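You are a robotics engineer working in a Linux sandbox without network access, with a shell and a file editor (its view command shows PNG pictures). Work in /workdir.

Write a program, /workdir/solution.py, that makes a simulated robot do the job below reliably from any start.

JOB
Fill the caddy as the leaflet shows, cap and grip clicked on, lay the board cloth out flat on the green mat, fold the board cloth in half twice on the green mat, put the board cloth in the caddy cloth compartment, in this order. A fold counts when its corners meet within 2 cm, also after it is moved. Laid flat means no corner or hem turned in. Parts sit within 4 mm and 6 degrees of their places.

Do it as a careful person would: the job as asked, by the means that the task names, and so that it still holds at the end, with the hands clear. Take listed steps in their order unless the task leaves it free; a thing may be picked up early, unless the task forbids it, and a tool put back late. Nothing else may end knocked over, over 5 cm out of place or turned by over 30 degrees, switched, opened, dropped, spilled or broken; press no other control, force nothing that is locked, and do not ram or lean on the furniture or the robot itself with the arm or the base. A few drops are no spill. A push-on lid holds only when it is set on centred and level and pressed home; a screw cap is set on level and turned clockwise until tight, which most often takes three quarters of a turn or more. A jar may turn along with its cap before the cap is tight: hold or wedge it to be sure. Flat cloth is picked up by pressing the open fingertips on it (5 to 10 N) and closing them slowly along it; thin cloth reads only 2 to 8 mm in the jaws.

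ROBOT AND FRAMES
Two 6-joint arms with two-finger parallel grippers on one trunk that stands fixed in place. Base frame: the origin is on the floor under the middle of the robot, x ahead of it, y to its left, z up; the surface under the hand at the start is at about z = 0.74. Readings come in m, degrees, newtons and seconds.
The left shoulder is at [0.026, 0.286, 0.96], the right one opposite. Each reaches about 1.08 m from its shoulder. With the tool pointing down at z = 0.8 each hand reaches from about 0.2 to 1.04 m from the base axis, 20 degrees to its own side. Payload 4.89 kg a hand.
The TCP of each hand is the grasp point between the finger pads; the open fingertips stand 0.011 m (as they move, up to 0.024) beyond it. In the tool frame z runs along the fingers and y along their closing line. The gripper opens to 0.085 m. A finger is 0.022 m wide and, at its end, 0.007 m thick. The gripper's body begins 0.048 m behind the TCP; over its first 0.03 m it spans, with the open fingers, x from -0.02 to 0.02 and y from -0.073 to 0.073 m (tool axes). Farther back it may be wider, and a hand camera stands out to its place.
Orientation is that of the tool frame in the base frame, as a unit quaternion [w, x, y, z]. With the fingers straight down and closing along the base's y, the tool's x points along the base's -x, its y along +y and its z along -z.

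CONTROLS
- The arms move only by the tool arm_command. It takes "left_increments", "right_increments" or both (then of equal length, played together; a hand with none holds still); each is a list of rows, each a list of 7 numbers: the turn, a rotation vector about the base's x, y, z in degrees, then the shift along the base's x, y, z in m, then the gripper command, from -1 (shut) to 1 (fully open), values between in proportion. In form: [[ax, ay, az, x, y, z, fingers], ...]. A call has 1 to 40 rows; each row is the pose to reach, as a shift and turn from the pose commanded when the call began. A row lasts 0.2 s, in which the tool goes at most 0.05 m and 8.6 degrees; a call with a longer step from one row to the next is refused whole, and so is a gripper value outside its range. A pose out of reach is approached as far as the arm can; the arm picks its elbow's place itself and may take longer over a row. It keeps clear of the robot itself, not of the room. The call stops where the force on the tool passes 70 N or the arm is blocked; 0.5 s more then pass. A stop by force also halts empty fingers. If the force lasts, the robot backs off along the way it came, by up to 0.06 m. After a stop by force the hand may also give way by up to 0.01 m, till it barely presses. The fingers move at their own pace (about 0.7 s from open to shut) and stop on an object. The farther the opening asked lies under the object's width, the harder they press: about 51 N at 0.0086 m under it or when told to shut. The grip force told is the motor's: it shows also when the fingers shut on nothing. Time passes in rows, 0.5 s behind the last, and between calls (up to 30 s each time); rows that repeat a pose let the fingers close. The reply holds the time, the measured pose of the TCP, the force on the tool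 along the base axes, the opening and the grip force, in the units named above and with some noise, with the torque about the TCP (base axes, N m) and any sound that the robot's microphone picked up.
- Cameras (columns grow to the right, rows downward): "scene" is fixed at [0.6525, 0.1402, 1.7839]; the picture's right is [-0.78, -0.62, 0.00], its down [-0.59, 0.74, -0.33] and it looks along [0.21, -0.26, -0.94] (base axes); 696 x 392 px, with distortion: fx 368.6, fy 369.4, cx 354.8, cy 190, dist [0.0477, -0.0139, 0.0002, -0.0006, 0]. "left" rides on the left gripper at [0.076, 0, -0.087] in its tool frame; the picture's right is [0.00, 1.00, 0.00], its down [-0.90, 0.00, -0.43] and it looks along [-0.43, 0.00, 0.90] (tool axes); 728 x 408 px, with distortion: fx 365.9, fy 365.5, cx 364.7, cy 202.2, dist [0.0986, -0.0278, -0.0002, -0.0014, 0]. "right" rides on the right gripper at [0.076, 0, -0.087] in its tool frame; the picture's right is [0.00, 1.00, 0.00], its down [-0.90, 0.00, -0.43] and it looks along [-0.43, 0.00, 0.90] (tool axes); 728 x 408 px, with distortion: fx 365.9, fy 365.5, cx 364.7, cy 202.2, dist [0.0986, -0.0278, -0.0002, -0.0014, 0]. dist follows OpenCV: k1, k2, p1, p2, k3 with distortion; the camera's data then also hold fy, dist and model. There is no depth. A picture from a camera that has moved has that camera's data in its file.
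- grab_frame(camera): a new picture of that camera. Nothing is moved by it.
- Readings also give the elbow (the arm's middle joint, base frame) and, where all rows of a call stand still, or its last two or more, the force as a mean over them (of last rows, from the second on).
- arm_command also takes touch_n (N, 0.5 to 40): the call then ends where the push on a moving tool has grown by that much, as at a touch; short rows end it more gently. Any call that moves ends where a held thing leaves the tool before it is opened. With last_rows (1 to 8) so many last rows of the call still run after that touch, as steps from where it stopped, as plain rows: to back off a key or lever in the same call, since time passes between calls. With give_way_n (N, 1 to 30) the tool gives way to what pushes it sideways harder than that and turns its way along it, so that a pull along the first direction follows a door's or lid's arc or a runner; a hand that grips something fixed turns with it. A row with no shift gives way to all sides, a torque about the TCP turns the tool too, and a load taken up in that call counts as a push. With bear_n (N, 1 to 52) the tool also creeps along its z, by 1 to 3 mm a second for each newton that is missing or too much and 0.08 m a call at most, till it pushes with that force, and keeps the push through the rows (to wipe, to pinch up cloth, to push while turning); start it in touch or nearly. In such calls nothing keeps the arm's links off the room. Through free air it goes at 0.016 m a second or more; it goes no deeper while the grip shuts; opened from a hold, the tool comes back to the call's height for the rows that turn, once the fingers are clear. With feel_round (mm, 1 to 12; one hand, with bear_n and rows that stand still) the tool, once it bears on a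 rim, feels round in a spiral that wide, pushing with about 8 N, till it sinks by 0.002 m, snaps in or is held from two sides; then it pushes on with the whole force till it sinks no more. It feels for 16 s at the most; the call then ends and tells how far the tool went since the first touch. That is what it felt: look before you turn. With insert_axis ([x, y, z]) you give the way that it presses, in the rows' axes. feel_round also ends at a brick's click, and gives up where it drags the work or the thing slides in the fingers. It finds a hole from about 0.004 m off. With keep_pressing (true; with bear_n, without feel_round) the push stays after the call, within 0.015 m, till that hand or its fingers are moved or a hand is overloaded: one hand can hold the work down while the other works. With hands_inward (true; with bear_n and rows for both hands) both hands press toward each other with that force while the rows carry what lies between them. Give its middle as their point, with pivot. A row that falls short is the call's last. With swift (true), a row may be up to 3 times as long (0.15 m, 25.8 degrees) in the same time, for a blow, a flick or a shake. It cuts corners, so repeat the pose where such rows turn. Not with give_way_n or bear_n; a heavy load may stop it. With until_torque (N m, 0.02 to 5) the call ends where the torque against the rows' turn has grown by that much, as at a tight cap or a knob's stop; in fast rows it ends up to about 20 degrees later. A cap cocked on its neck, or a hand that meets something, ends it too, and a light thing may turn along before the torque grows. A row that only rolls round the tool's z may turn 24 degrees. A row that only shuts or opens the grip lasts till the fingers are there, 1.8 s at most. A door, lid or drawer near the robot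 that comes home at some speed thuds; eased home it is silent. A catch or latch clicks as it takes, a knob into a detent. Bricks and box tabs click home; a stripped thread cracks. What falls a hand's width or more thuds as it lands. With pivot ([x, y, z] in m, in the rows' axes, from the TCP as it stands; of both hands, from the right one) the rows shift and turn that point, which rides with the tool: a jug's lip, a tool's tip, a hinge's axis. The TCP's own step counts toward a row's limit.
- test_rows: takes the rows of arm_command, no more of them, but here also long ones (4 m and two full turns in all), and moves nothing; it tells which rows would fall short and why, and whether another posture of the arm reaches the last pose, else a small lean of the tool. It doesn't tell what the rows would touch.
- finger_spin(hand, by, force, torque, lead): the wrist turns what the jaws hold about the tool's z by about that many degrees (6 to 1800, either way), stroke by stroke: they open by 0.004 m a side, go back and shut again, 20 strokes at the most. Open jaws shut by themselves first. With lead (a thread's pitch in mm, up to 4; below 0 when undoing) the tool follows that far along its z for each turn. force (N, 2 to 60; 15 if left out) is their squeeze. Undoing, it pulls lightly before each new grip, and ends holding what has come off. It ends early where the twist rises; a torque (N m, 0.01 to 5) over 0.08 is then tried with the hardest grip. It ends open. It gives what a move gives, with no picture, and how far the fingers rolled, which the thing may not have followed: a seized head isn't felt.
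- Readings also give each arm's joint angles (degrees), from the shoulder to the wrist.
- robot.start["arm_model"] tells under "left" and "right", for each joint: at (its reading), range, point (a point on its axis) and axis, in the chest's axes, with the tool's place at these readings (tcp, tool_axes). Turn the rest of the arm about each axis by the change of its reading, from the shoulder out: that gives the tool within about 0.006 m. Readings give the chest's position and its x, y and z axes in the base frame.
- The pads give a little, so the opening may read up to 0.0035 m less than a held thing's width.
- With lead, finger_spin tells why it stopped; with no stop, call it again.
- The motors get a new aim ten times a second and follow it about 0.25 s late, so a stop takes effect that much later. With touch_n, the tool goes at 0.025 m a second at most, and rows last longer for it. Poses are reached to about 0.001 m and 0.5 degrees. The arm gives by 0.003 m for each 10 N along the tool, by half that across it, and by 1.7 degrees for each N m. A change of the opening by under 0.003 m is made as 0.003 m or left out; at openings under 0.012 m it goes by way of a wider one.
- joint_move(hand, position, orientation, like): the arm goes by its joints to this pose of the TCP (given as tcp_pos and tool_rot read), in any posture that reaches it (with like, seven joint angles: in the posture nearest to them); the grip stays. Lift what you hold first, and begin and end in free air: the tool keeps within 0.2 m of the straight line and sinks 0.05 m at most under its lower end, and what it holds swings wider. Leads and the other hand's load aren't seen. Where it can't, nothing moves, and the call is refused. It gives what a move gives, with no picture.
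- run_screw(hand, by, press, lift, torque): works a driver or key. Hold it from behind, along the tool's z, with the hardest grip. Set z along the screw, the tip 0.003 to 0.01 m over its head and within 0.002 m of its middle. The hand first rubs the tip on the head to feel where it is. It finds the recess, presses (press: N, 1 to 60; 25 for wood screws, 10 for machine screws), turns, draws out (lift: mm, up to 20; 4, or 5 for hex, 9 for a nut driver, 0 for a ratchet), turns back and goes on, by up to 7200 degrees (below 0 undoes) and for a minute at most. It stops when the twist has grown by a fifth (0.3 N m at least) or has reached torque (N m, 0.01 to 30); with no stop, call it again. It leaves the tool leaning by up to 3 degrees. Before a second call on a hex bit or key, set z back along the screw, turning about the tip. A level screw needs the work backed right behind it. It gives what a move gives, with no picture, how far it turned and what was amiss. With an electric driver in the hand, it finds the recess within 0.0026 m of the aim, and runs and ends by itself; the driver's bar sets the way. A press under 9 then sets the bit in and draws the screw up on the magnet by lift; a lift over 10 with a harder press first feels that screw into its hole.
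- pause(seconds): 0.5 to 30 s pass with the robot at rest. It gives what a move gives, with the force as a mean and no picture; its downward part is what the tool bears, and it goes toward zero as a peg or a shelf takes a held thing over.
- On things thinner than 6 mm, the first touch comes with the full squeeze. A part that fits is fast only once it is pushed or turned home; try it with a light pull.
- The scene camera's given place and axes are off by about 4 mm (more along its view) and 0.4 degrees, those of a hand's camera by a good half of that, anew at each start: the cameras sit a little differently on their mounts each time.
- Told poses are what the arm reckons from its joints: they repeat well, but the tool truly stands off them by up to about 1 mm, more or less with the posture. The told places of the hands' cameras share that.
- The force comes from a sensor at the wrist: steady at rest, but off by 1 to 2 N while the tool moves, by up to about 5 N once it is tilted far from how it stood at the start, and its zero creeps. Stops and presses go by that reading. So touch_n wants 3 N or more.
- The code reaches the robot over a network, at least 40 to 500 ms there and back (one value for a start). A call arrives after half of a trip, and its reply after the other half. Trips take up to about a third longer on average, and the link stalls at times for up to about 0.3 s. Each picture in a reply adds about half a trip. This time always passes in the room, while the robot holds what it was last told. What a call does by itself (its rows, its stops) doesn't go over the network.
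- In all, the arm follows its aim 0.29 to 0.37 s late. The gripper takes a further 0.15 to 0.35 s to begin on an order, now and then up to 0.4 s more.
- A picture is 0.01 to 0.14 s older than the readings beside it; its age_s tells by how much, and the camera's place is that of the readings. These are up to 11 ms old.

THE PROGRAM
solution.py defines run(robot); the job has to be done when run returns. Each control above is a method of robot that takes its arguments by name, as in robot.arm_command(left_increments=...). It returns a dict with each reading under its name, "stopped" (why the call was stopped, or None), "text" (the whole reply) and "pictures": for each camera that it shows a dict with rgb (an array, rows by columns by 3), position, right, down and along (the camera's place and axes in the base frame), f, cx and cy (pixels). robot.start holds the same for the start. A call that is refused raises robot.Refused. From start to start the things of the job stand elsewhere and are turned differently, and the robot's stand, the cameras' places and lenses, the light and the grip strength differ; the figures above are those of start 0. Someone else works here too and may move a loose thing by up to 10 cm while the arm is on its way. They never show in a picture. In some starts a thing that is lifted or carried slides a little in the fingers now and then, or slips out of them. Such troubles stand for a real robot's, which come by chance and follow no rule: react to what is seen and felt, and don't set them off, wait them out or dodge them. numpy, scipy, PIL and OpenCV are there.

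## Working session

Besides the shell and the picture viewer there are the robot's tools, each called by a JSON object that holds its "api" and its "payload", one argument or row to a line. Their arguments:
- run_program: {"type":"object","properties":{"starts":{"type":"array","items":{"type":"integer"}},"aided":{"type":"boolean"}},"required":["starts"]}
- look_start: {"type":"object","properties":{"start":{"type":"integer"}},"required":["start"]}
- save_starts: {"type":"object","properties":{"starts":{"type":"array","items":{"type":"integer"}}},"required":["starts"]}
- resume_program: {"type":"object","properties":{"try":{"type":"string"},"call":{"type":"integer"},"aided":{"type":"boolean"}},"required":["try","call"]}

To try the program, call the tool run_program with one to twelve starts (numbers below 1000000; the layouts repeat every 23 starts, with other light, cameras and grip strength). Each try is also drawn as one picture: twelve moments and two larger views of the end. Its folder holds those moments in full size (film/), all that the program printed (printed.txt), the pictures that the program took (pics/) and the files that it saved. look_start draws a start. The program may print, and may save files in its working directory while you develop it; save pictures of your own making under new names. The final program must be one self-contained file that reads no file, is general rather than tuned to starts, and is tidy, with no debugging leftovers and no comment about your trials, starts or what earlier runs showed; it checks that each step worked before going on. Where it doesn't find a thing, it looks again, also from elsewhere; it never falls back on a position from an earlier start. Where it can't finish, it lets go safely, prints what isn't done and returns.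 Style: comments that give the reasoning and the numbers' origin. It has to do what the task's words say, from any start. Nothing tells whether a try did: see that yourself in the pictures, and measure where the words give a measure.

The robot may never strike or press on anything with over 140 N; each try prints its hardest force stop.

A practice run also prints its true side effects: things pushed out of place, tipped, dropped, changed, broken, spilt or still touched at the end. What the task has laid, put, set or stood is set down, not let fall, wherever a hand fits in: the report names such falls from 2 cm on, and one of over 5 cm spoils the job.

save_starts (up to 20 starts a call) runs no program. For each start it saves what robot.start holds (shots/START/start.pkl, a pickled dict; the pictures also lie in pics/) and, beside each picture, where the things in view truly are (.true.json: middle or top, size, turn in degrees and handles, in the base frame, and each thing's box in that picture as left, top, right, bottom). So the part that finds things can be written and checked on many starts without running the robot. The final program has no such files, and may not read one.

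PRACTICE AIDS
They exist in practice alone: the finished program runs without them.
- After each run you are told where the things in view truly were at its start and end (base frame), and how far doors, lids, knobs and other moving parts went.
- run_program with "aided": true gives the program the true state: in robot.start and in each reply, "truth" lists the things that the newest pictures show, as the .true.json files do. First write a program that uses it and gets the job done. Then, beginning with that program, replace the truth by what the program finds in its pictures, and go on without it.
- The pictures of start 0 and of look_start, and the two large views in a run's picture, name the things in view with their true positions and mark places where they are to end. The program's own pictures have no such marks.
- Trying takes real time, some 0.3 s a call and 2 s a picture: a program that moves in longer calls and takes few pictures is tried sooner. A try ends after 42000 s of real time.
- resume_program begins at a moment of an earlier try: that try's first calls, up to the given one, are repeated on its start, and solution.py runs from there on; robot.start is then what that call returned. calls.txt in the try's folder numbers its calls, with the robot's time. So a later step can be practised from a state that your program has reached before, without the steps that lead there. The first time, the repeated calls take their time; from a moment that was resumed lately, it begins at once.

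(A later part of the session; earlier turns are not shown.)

View /workdir/dev/a.png

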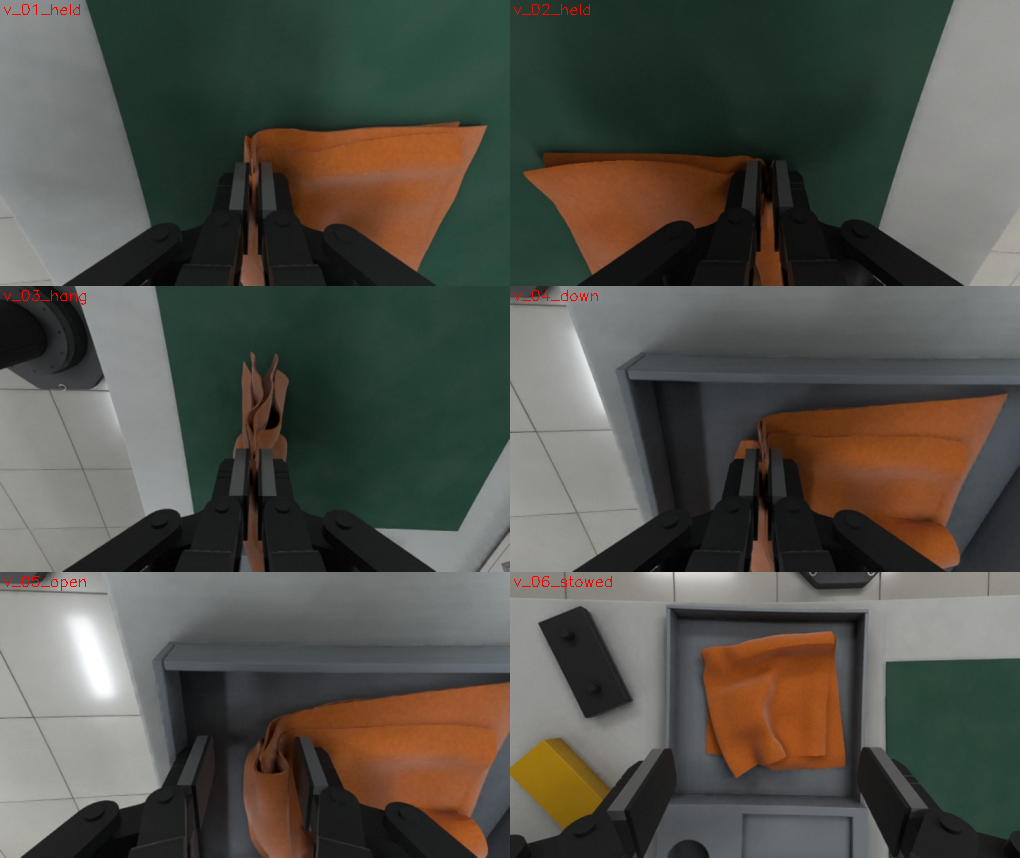

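```bash
cd /workdir; ls; ls dev runs | head -100; cat dev/core.py
```

```text
dev
pics
runs
shots
solution.py
src
start0
dev:
a.png
b.png
chk.py
cl.py
core.py
e1.py
e10.py
e11.py
e12.py
e13.py
e14.py
e15.py
e16.py
e17.py
e18.py
e19.py
e2.py
e20.py
e21.py
e22.py
e23.py
e3.py
e4.py
e5.py
e6.py
e7.py
e8.py
e9.py
lib0.py
rect.py
sheet.py
sheet0.png
sheet1.png
sheet2.png
sheet3.png
showc.py
tile.py

runs:
002_start1
004_start0
005_start9
006_start17
006_start4
006_start7
006_start9
007_start0
007_start10
007_start12
007_start17
007_start18
007_start19
007_start2
007_start21
007_start22
007_start4
007_start7
007_start9
008_start0
008_start10
008_start17
008_start18
008_start19
008_start2
008_start21
008_start7
008_start9
009_start32
009_start5
009_start7
009_start8
009_start9
010_start32
010_start5
010_start8
010_start9
011_start32
011_start8
011_start9
012_start9
013_start9
014_start9
015_start9
016_start9
017_start9
018_start9
019_start9
020_start9
021_start9
022_start9
023_start9
024_start9
025_start9
026_start9
027_start9
028_start9
029_start9
030_start9
031_start9
import numpy as np, cv2, pickle, json, time
from scipy.spatial.transform import Rotation
np.set_printoptions(precision=4,suppress=True,linewidth=150)
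UP = np.array([0., 0., 1.])
DOWN = np.diag([-1., 1., -1.])
BASE = {'left': np.array([0.06, 0.42, 0.96]), 'right': np.array([0.06, -0.42, 0.96])}
SIDE = {'left': -1, 'right': 1}
def unit(v):
    v = np.asarray(v, float); return v / np.maximum(np.linalg.norm(v, axis=-1, keepdims=True), 1e-12)
def turn(rv): return Rotation.from_rotvec(rv, degrees=True).as_matrix()
def turn_of(R): return Rotation.from_matrix(R).as_rotvec(degrees=True)
def rz(a): return turn([0, 0, a])
def tool(spin=0., pitch=0., roll=0.):
    return rz(spin) @ turn([0, -pitch, 0]) @ turn([roll, 0, 0]) @ DOWN
def at(xy, z): return np.array([xy[0], xy[1], z], float)
def bearing(v): return np.degrees(np.arctan2(v[1], v[0]))
def heading(a): return np.array([np.cos(np.radians(a)), np.sin(np.radians(a))])
def wrap(a, period=360): return (a + period / 2) % period - period / 2
def wrist(hand, p, z):
    w = p - 0.242 * z; d = w - BASE[hand]
    h = np.arctan2(d[..., 1], d[..., 0]) - SIDE[hand] * np.arcsin(0.134 / np.hypot(d[..., 0], d[..., 1]))
    n = np.stack([-np.sin(h), np.cos(h), 0 * h], -1)
    return w, n, unit(np.cross(z, n))
def posture(hand, p, R):
    z = R[..., 2]; w, n, u = wrist(hand, p, z)
    d = w - 0.1 * u - BASE[hand] - SIDE[hand] * 0.134 * n
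    stretch = np.linalg.norm(d, axis=-1)
    roll = np.degrees(np.arctan2((np.cross(-u, R[..., 0]) * -z).sum(-1), (-u * R[..., 0]).sum(-1)))
    return stretch, roll
def rolled(hand, p, z, roll):
    u = wrist(hand, p, z)[2]; x = turn(-z * roll) @ -u
    return np.stack([x, np.cross(z, x), z], -1)
def tip(gap): return 0.0245 - 0.0568 + np.sqrt(0.057 ** 2 - (gap / 2 - 0.005) ** 2)
def project(p, X):
    d = np.asarray(X, float) - p['position']; z = d @ p['along']; x = d @ p['right'] / z; y = d @ p['down'] / z
    k1, k2, p1, p2, k3 = p['dist']; r2 = x * x + y * y; k = 1 + r2 * (k1 + r2 * (k2 + r2 * k3))
    xd = x * k + 2 * p1 * x * y + p2 * (r2 + 2 * x * x); yd = y * k + p1 * (r2 + 2 * y * y) + 2 * p2 * x * y
    uv = np.stack([p['f'] * xd + p['cx'], p['fy'] * yd + p['cy']], -1)
    return np.where(((z <= 0) | (r2 > 2.2))[..., None], -1e4, uv)
def top(p, z, x0, x1, y0, y1, res):
    xs = np.arange(x1, x0, -res); ys = np.arange(y1, y0, -res)
    X = np.stack([*np.meshgrid(xs, ys, indexing='ij'), np.full((len(xs), len(ys)), z)], -1)
    uv = project(p, X).astype(np.float32)
    return cv2.remap(p['rgb'], uv[..., 0], uv[..., 1], cv2.INTER_CUBIC)
CAM = np.array([0.076, 0, -0.087]); ALONG = np.array([-0.43, 0, 0.903])
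class Bot:
    def __init__(s, robot):
        s.r = robot; s.last = robot.start; s.P = {}; s.truth = robot.start.get('truth')
        s.gap = {h: (lambda g: 0 if g < 0.012 else g)(robot.start[h + '_finger_gap']) for h in BASE}
    def pos(s, h): return np.array(s.last[h + '_tcp_pos'])
    def rot(s, h): w, x, y, z = s.last[h + '_tool_rot']; return Rotation.from_quat([x, y, z, w]).as_matrix()
    def opening(s, h): return s.last[h + '_finger_gap']
    def force(s, h): return np.array(s.last.get(h + '_mean force', s.last[h + '_force']))
    def send(s, poses, gaps=None, **kw):
        """poses: hand -> list of (p, R)"""
        n = len(next(iter(poses.values()))); k = 0
        while k < n:
            rows = {}
            for h, path in poses.items():
                p0, R0 = s.pos(h), s.rot(h); rows[h] = []
                for j, (p, R) in enumerate(path[k:k + 40]):
                    rv = turn_of(R @ R0.T)
                    if np.linalg.norm(rv) > 165: break
                    g = gaps[h][k + j] if gaps and h in gaps else s.gap[h]
                    rows[h].append([*map(float, rv), *map(float, p - p0), float(np.clip(g / 0.0425 - 1, -1, 1))])
            m = min(map(len, rows.values()))
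            s.last = s.r.arm_command(**{h + '_increments': r[:m] for h, r in rows.items()}, **kw); k += m
            for l in s.last['text'].split('\n'):
                if 'force on the tool changed' in l: continue
                if 'reach' in l or 'sound' in l or 'heard' in l or 'stopped' in l or 'click' in l or 'went' in l: print('   !', s.last['time'], l[:250])
            if s.last['stopped'] or 'out of reach' in s.last['text']: break
        if gaps:
            for h in gaps: s.gap[h] = gaps[h][-1]
        return s.last
    def go(s, step=0.045, hold=0, ease=False, **kw):
        """left=/right=: pose or list of poses (same number); pose = (p,R)"""
        way = {h: kw.pop(h) for h in BASE if h in kw}
        way = {h: [w] if isinstance(w, tuple) else list(w) for h, w in way.items()}
        poses = {h: [] for h in way}; cur = {h: (s.pos(h), s.rot(h)) for h in way}
        for i in range(len(next(iter(way.values())))):
            seg = {h: (cur[h], (np.array(way[h][i][0], float), cur[h][1] if way[h][i][1] is None else way[h][i][1])) for h in way}
            n = 1
            for h, (a, b) in seg.items():
                dr = abs(posture(h, *b)[1] - posture(h, *a)[1]); dz = np.degrees(np.arccos(np.clip(a[1][:, 2] @ b[1][:, 2], -1, 1)))
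                n = max(n, np.linalg.norm(b[0] - a[0]) / step, (dr + dz) / 7.5 + np.linalg.norm(b[0] - a[0]) * 15)
            n = int(np.ceil(n * (1.5 if ease else 1)))
            for h, (a, b) in seg.items():
                r0, r1 = posture(h, *a)[1], posture(h, *b)[1]
                for t in np.arange(1, n + 1) / n:
                    if ease: t = t * t * (3 - 2 * t)
                    p = a[0] + t * (b[0] - a[0]); z = unit(a[1][:, 2] + t * (b[1][:, 2] - a[1][:, 2]))
                    poses[h].append((p, rolled(h, p, z, r0 + t * (r1 - r0))))
                cur[h] = b
        for h in poses: poses[h] += [poses[h][-1]] * hold
        return s.send(poses, **kw)
    def grip(s, n=1, hold=0, **kw):
        g = {h: kw.pop(h) for h in BASE if h in kw}
        return s.send({h: [(s.pos(h), s.rot(h))] * (n + hold) for h in g}, {h: list(np.linspace(s.gap[h], g[h], n + 1)[1:]) + [g[h]] * hold for h in g}, **kw)
    def grab(s, c, name=None):
        r = s.r.grab_frame(camera=c); p = r['pictures'][c]; s.truth = r.get('truth')
        if name:
            name = '%02d_%s' % (len(s.P), name); s.P[name] = dict(p, truth=s.truth, state={k: v for k, v in s.last.items() if k.startswith(('left', 'right', 'time'))})
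            cv2.imwrite('v_' + name + '.png', p['rgb'][:, :, ::-1]); pickle.dump(s.P[name], open('v_' + name + '.pkl', 'wb'))
        return p
    def thing(s, name): return [t for t in s.truth if t['name'] == name][0]
    def view(s, h, target, dist, spin=0, pitch=-25.5):
        R = tool(spin, pitch); return np.array(target) - dist * (R @ ALONG) - R @ CAM, R
```

```bash
cd /workdir; cat dev/cl.py
```

```text
def lean_for(h, p, spin, lim=0.808):
    best=None
    for sp in (spin, spin+180):
        for pitch in sorted(range(-45,46,5),key=abs):
            R=tool(sp,pitch); st,roll=posture(h,p,R)
            if st<lim and abs(roll)<170:
                c=abs(pitch)+abs(roll)*0.05
                if best is None or c<best[0]: best=(c,R)
                break
    return best[1] if best else None
def pinch(b, pts, gap=0.05, Rs=None, n=3, bear=7, high=0.86):
    # pts: hand -> (xy, spin)
    Rs=Rs or {h:lean_for(h,at(q,0.79),sp) for h,(q,sp) in pts.items()}
    for h in pts: b.gap[h]=gap
    tcp=lambda h,z: at(pts[h][0],z)-tip(gap)*Rs[h][:,2]
    b.go(**{h:[(tcp(h,high),Rs[h]),(tcp(h,0.76),Rs[h])] for h in pts})
    for h in pts:
        b.go(**{h:(tcp(h,0.735),Rs[h])},touch_n=4)
        r=b.grip(**{h:0},n=n,hold=2,bear_n=bear,insert_axis=[0,0,-1])
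        print('pinched',h,b.pos(h),'pitch',np.degrees(np.arccos(-Rs[h][2,2])).round(),b.opening(h),b.force(h),r['time'])
    return all(b.opening(h)>0.001 for h in pts)
def cloth(b,cam='scene',name=None):
    b.grab(cam,name); cl=b.thing('board cloth'); C=np.array(cl['own_corners'])
    print('  cloth',name,C.tolist(),cl['lies_open'],cl['top_z'],'sides',np.linalg.norm(C-np.roll(C,1,0),axis=1).round(3))
    return np.array(cl['centre']),C
def shove_caddy(b,y0):
    t=b.thing('kit caddy'); c=np.array(t['centre'][:2]); a=t['yaw']; M=rz(a)[:2,:2]
    ext=abs(M[1,0])*0.105+abs(M[1,1])*0.156
    need=c[1]+ext-(y0-0.2)
    if need<=0: return
    opts=[(c+M@np.array(l),a+s) for l,s in [((0.1025,0.0),90),((-0.1025,0.0),90),((0,-0.1535),0)]]
    q,sp=min(opts,key=lambda o:np.linalg.norm(o[0]-BASE['right'][:2]))
    R=lean_for('right',at(q,0.8),sp); b.gap['right']=0.03
    b.go(right=[(at(q,0.95),R),(at(q,0.777),R)]); b.grip(right=0,hold=2); print('wall',b.opening('right'),b.force('right'))
    d=np.array([min(0,0.77-c[0]),-need,0])
    b.go(right=(b.pos('right')+d,None),step=0.02); print('slid',b.force('right'),b.last['right_wrist_torque'])
    b.grip(right=0.03); b.go(right=(b.pos('right')+[0,0,0.2],None))
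def orange(rgb):
    f=cv2.GaussianBlur(rgb.astype(np.float32),(0,0),0.8); r,g,b=f[...,0],f[...,1],f[...,2]
    return ((r-g)>0.13*(r+g+b)+3)&(g>b)
class Top:
    def __init__(s,p,c,half=0.3,z=0.743,res=0.001):
        s.x1,s.y1,s.res=c[0]+half,c[1]+half,res
        s.rgb=top(p,z,c[0]-half,s.x1,c[1]-half,s.y1,res)
    def xy(s,cr): cr=np.asarray(cr,float); return np.stack([s.x1-cr[...,1]*s.res,s.y1-cr[...,0]*s.res],-1)
    def px(s,xy): xy=np.asarray(xy,float); return np.stack([(s.y1-xy[...,1])/s.res,(s.x1-xy[...,0])/s.res],-1)
def outline(T):
    m=cv2.morphologyEx(orange(T.rgb).astype(np.uint8),cv2.MORPH_CLOSE,np.ones((3,3)))
    c=max(cv2.findContours(m,cv2.RETR_EXTERNAL,cv2.CHAIN_APPROX_NONE)[0],key=cv2.contourArea)
    T.mask=np.zeros_like(m); cv2.drawContours(T.mask,[c],-1,1,-1); T.area=T.mask.sum()*T.res**2
    P=T.xy(c[:,0]); P=(np.roll(P,1,0)+P+np.roll(P,-1,0))/3
    if np.sum(P[:,0]*np.roll(P[:,1],-1)-P[:,1]*np.roll(P[:,0],-1))<0: P=P[::-1]
    s=np.r_[0,np.cumsum(np.linalg.norm(np.roll(P,-1,0)-P,axis=1))]; t=np.arange(0,s[-1],0.001)
    P=np.vstack([P,P[:1]]); T.P=P=np.stack([np.interp(t,s,P[:,0]),np.interp(t,s,P[:,1])],1)
    a,b_=np.roll(P,22,0)-P,np.roll(P,-22,0)-P
    ang=np.degrees(np.arctan2(b_[:,0]*a[:,1]-b_[:,1]*a[:,0],(a*b_).sum(1)))%360
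    out=[]
    for i in np.argsort(ang):
        if ang[i]>150: break
        if ang[i]>ang[np.arange(i-15,i+16)%len(P)].min(): continue
        u=unit(P[(i-28)%len(P)]-P[(i-5)%len(P)]); v=unit(P[(i+28)%len(P)]-P[(i+5)%len(P)])
        out.append(dict(p=P[i],i=i,angle=float(ang[i]),into=unit(unit(a[i])+unit(b_[i])),u=u,v=v))
    T.corners=out
    return T
def look_cloth(b,h,c,name,hgt=0.42):
    best=None
    for sp in range(-160,161,20):
        for pitch in (-25,-15,-5):
            p,R=b.view(h,at(c,0.74),hgt,sp,pitch); st,roll=posture(h,p,R)
            if st<0.80 and abs(roll)<165:
                cost=(pitch+25)*3+abs(roll)*0.1
                if best is None or cost<best[0]: best=(cost,p,R)
    b.gap[h]=0.085
    b.go(**{h:[(at(b.pos(h),max(b.pos(h)[2],0.88)),None),best[1:]]},hold=1)
    p=b.grab(h,name); T=outline(Top(p,c))
    im=T.rgb[:,:,::-1].copy(); cl=b.thing('board cloth'); T.C=np.array(cl['own_corners'])
    for k,q in enumerate(T.px(T.C[:,:2])): cv2.circle(im,tuple(map(int,q)),3,(255,0,0),-1); cv2.putText(im,str(k),(int(q[0])+4,int(q[1])),0,0.5,(255,0,0),1)
    for k in T.corners: q=T.px(k['p']-0.02*k['into']); cv2.putText(im,'%d'%k['angle'],(int(q[0])-10,int(q[1])+4),0,0.45,(0,0,0),1)
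    cv2.putText(im,'%s area %.4f open %.2f'%(name,T.area,cl['lies_open']),(5,585),0,0.6,(0,0,255),2)
    cv2.imwrite('t_%02d_%s.png'%(len(b.P)-1,name),im)
    print('  ',name,'area %.4f'%T.area,'open',cl['lies_open'],'top',cl['top_z'],'sides',np.linalg.norm(T.C-np.roll(T.C,1,0),axis=1).round(3))
    return T
PARK={'left':([0.55,0.55,1.02],tool()),'right':([0.55,-0.45,1.02],tool())}
def radial(h,p,lean):
    a=bearing((p-BASE[h])[:2])-SIDE[h]*8
    return tool(a,lean)
def tips(p,R,gap=0.0): return (np.array(p)-tip(gap)*R[:,2],R)
def tipof(b,h): return b.pos(h)+tip(0)*b.rot(h)[:,2]
def stretch(b,fmax=4):
    L,Rr='left','right'; d=unit(at(b.pos(L)-b.pos(Rr),0))
    b.go(**{h:(b.pos(h),None) for h in BASE},hold=2); f0=(b.force(Rr)-b.force(L))@d; log=[]
    for k in range(22):
        b.go(**{h:(b.pos(h)-SIDE[h]*0.004*d,None) for h in BASE},hold=2)
        w=np.linalg.norm(tipof(b,L)-tipof(b,Rr)); f=((b.force(Rr)-b.force(L))@d-f0)/2; log.append((round(w,3),round(f,1)))
        if f>fmax or w>0.3: break
    print('stretch',np.array(log[-3:]).tolist(),b.opening(L),b.opening(Rr))
    return w-0.006
def heap_pick(b,T):
    k=min(T.corners,key=lambda k:np.linalg.norm(k['p']-T.C[2,:2]))
    k2=min(T.corners,key=lambda k:np.linalg.norm(k['p']-T.C[3,:2]))
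    pinch(b,{'left':(k['p']+0.03*k['into'],bearing(k['into']))},gap=0.045,Rs={'left':tool(np.clip(bearing(k['into']),-160,160))})
    q=k2['p']+0.03*k2['into']
    for dev in (0,15,-15,30,-30,45,-45,60,-60,90):
        R=lean_for('right',at(q,0.80),bearing(k2['into'])+dev)
        if R is not None: break
    pinch(b,{'right':(q,0)},gap=0.045,Rs={'right':R})
def press(b,pts,Rs,gap=0.0,high=0.80,n=4):
    for h in pts: b.gap[h]=gap
    tcp=lambda h,z: at(pts[h],z)-tip(gap)*Rs[h][:,2]
    b.go(**{h:[(tcp(h,high),Rs[h]),(tcp(h,0.755),Rs[h])] for h in pts})
    for h in pts: b.go(**{h:(tcp(h,0.735),Rs[h])},touch_n=n)
    print('pressed',[(h,tipof(b,h).round(4).tolist(),b.force(h).tolist()) for h in pts])
def pinch2(b,pts,Rs,gap=0.04,bear=7,n=4,high=0.82):
    for h in pts: b.gap[h]=gap
    tcp=lambda h,z: at(pts[h],z)-tip(gap)*Rs[h][:,2]
    b.go(**{h:[(tcp(h,high),Rs[h]),(tcp(h,0.756),Rs[h])] for h in pts})
    for h in pts: b.go(**{h:(tcp(h,0.735),Rs[h])},touch_n=4)
    b.grip(**{h:0 for h in pts},n=n,hold=2,bear_n=bear,insert_axis=[0,0,-1])
    print('pinched',[(h,tipof(b,h).round(4).tolist(),np.round(pts[h],4).tolist(),b.opening(h)) for h in pts])
def edge_pinch(b,pts,inward,Rs,take=0.028,gap=0.04,n=8,bear=8,tilt=3):
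    # pts: points on the edge; inward: unit xy
    m=at(inward,0); ax=np.cross(m,UP); Rs={h:turn(ax*tilt)@R for h,R in Rs.items()}
    for h in pts: b.gap[h]=gap
    tcp=lambda h,z: at(pts[h],z)+m*(take-gap/2)-tip(gap)*Rs[h][:,2]
    b.go(**{h:[(tcp(h,0.80),Rs[h]),(tcp(h,0.756),Rs[h])] for h in pts})
    for h in pts: b.go(**{h:(tcp(h,0.735),Rs[h])},touch_n=4)
    f=[min(k,n)/n for k in range(1,n+3)]
    b.send({h:[(b.pos(h)+m*gap/2*t*0.9,Rs[h]) for t in f] for h in pts},{h:[gap*(1-t) for t in f] for h in pts},bear_n=bear,insert_axis=[0,0,-1])
    print('edge pinched',[(h,tipof(b,h).round(4).tolist(),b.opening(h)) for h in pts])
def side_view(b,h,target,name,spin=0,pitch=55,dist=0.2):
    b.gap[h]=0.085
    b.go(**{h:b.view(h,target,dist,spin,pitch)}); return cloth(b,h,name)
```

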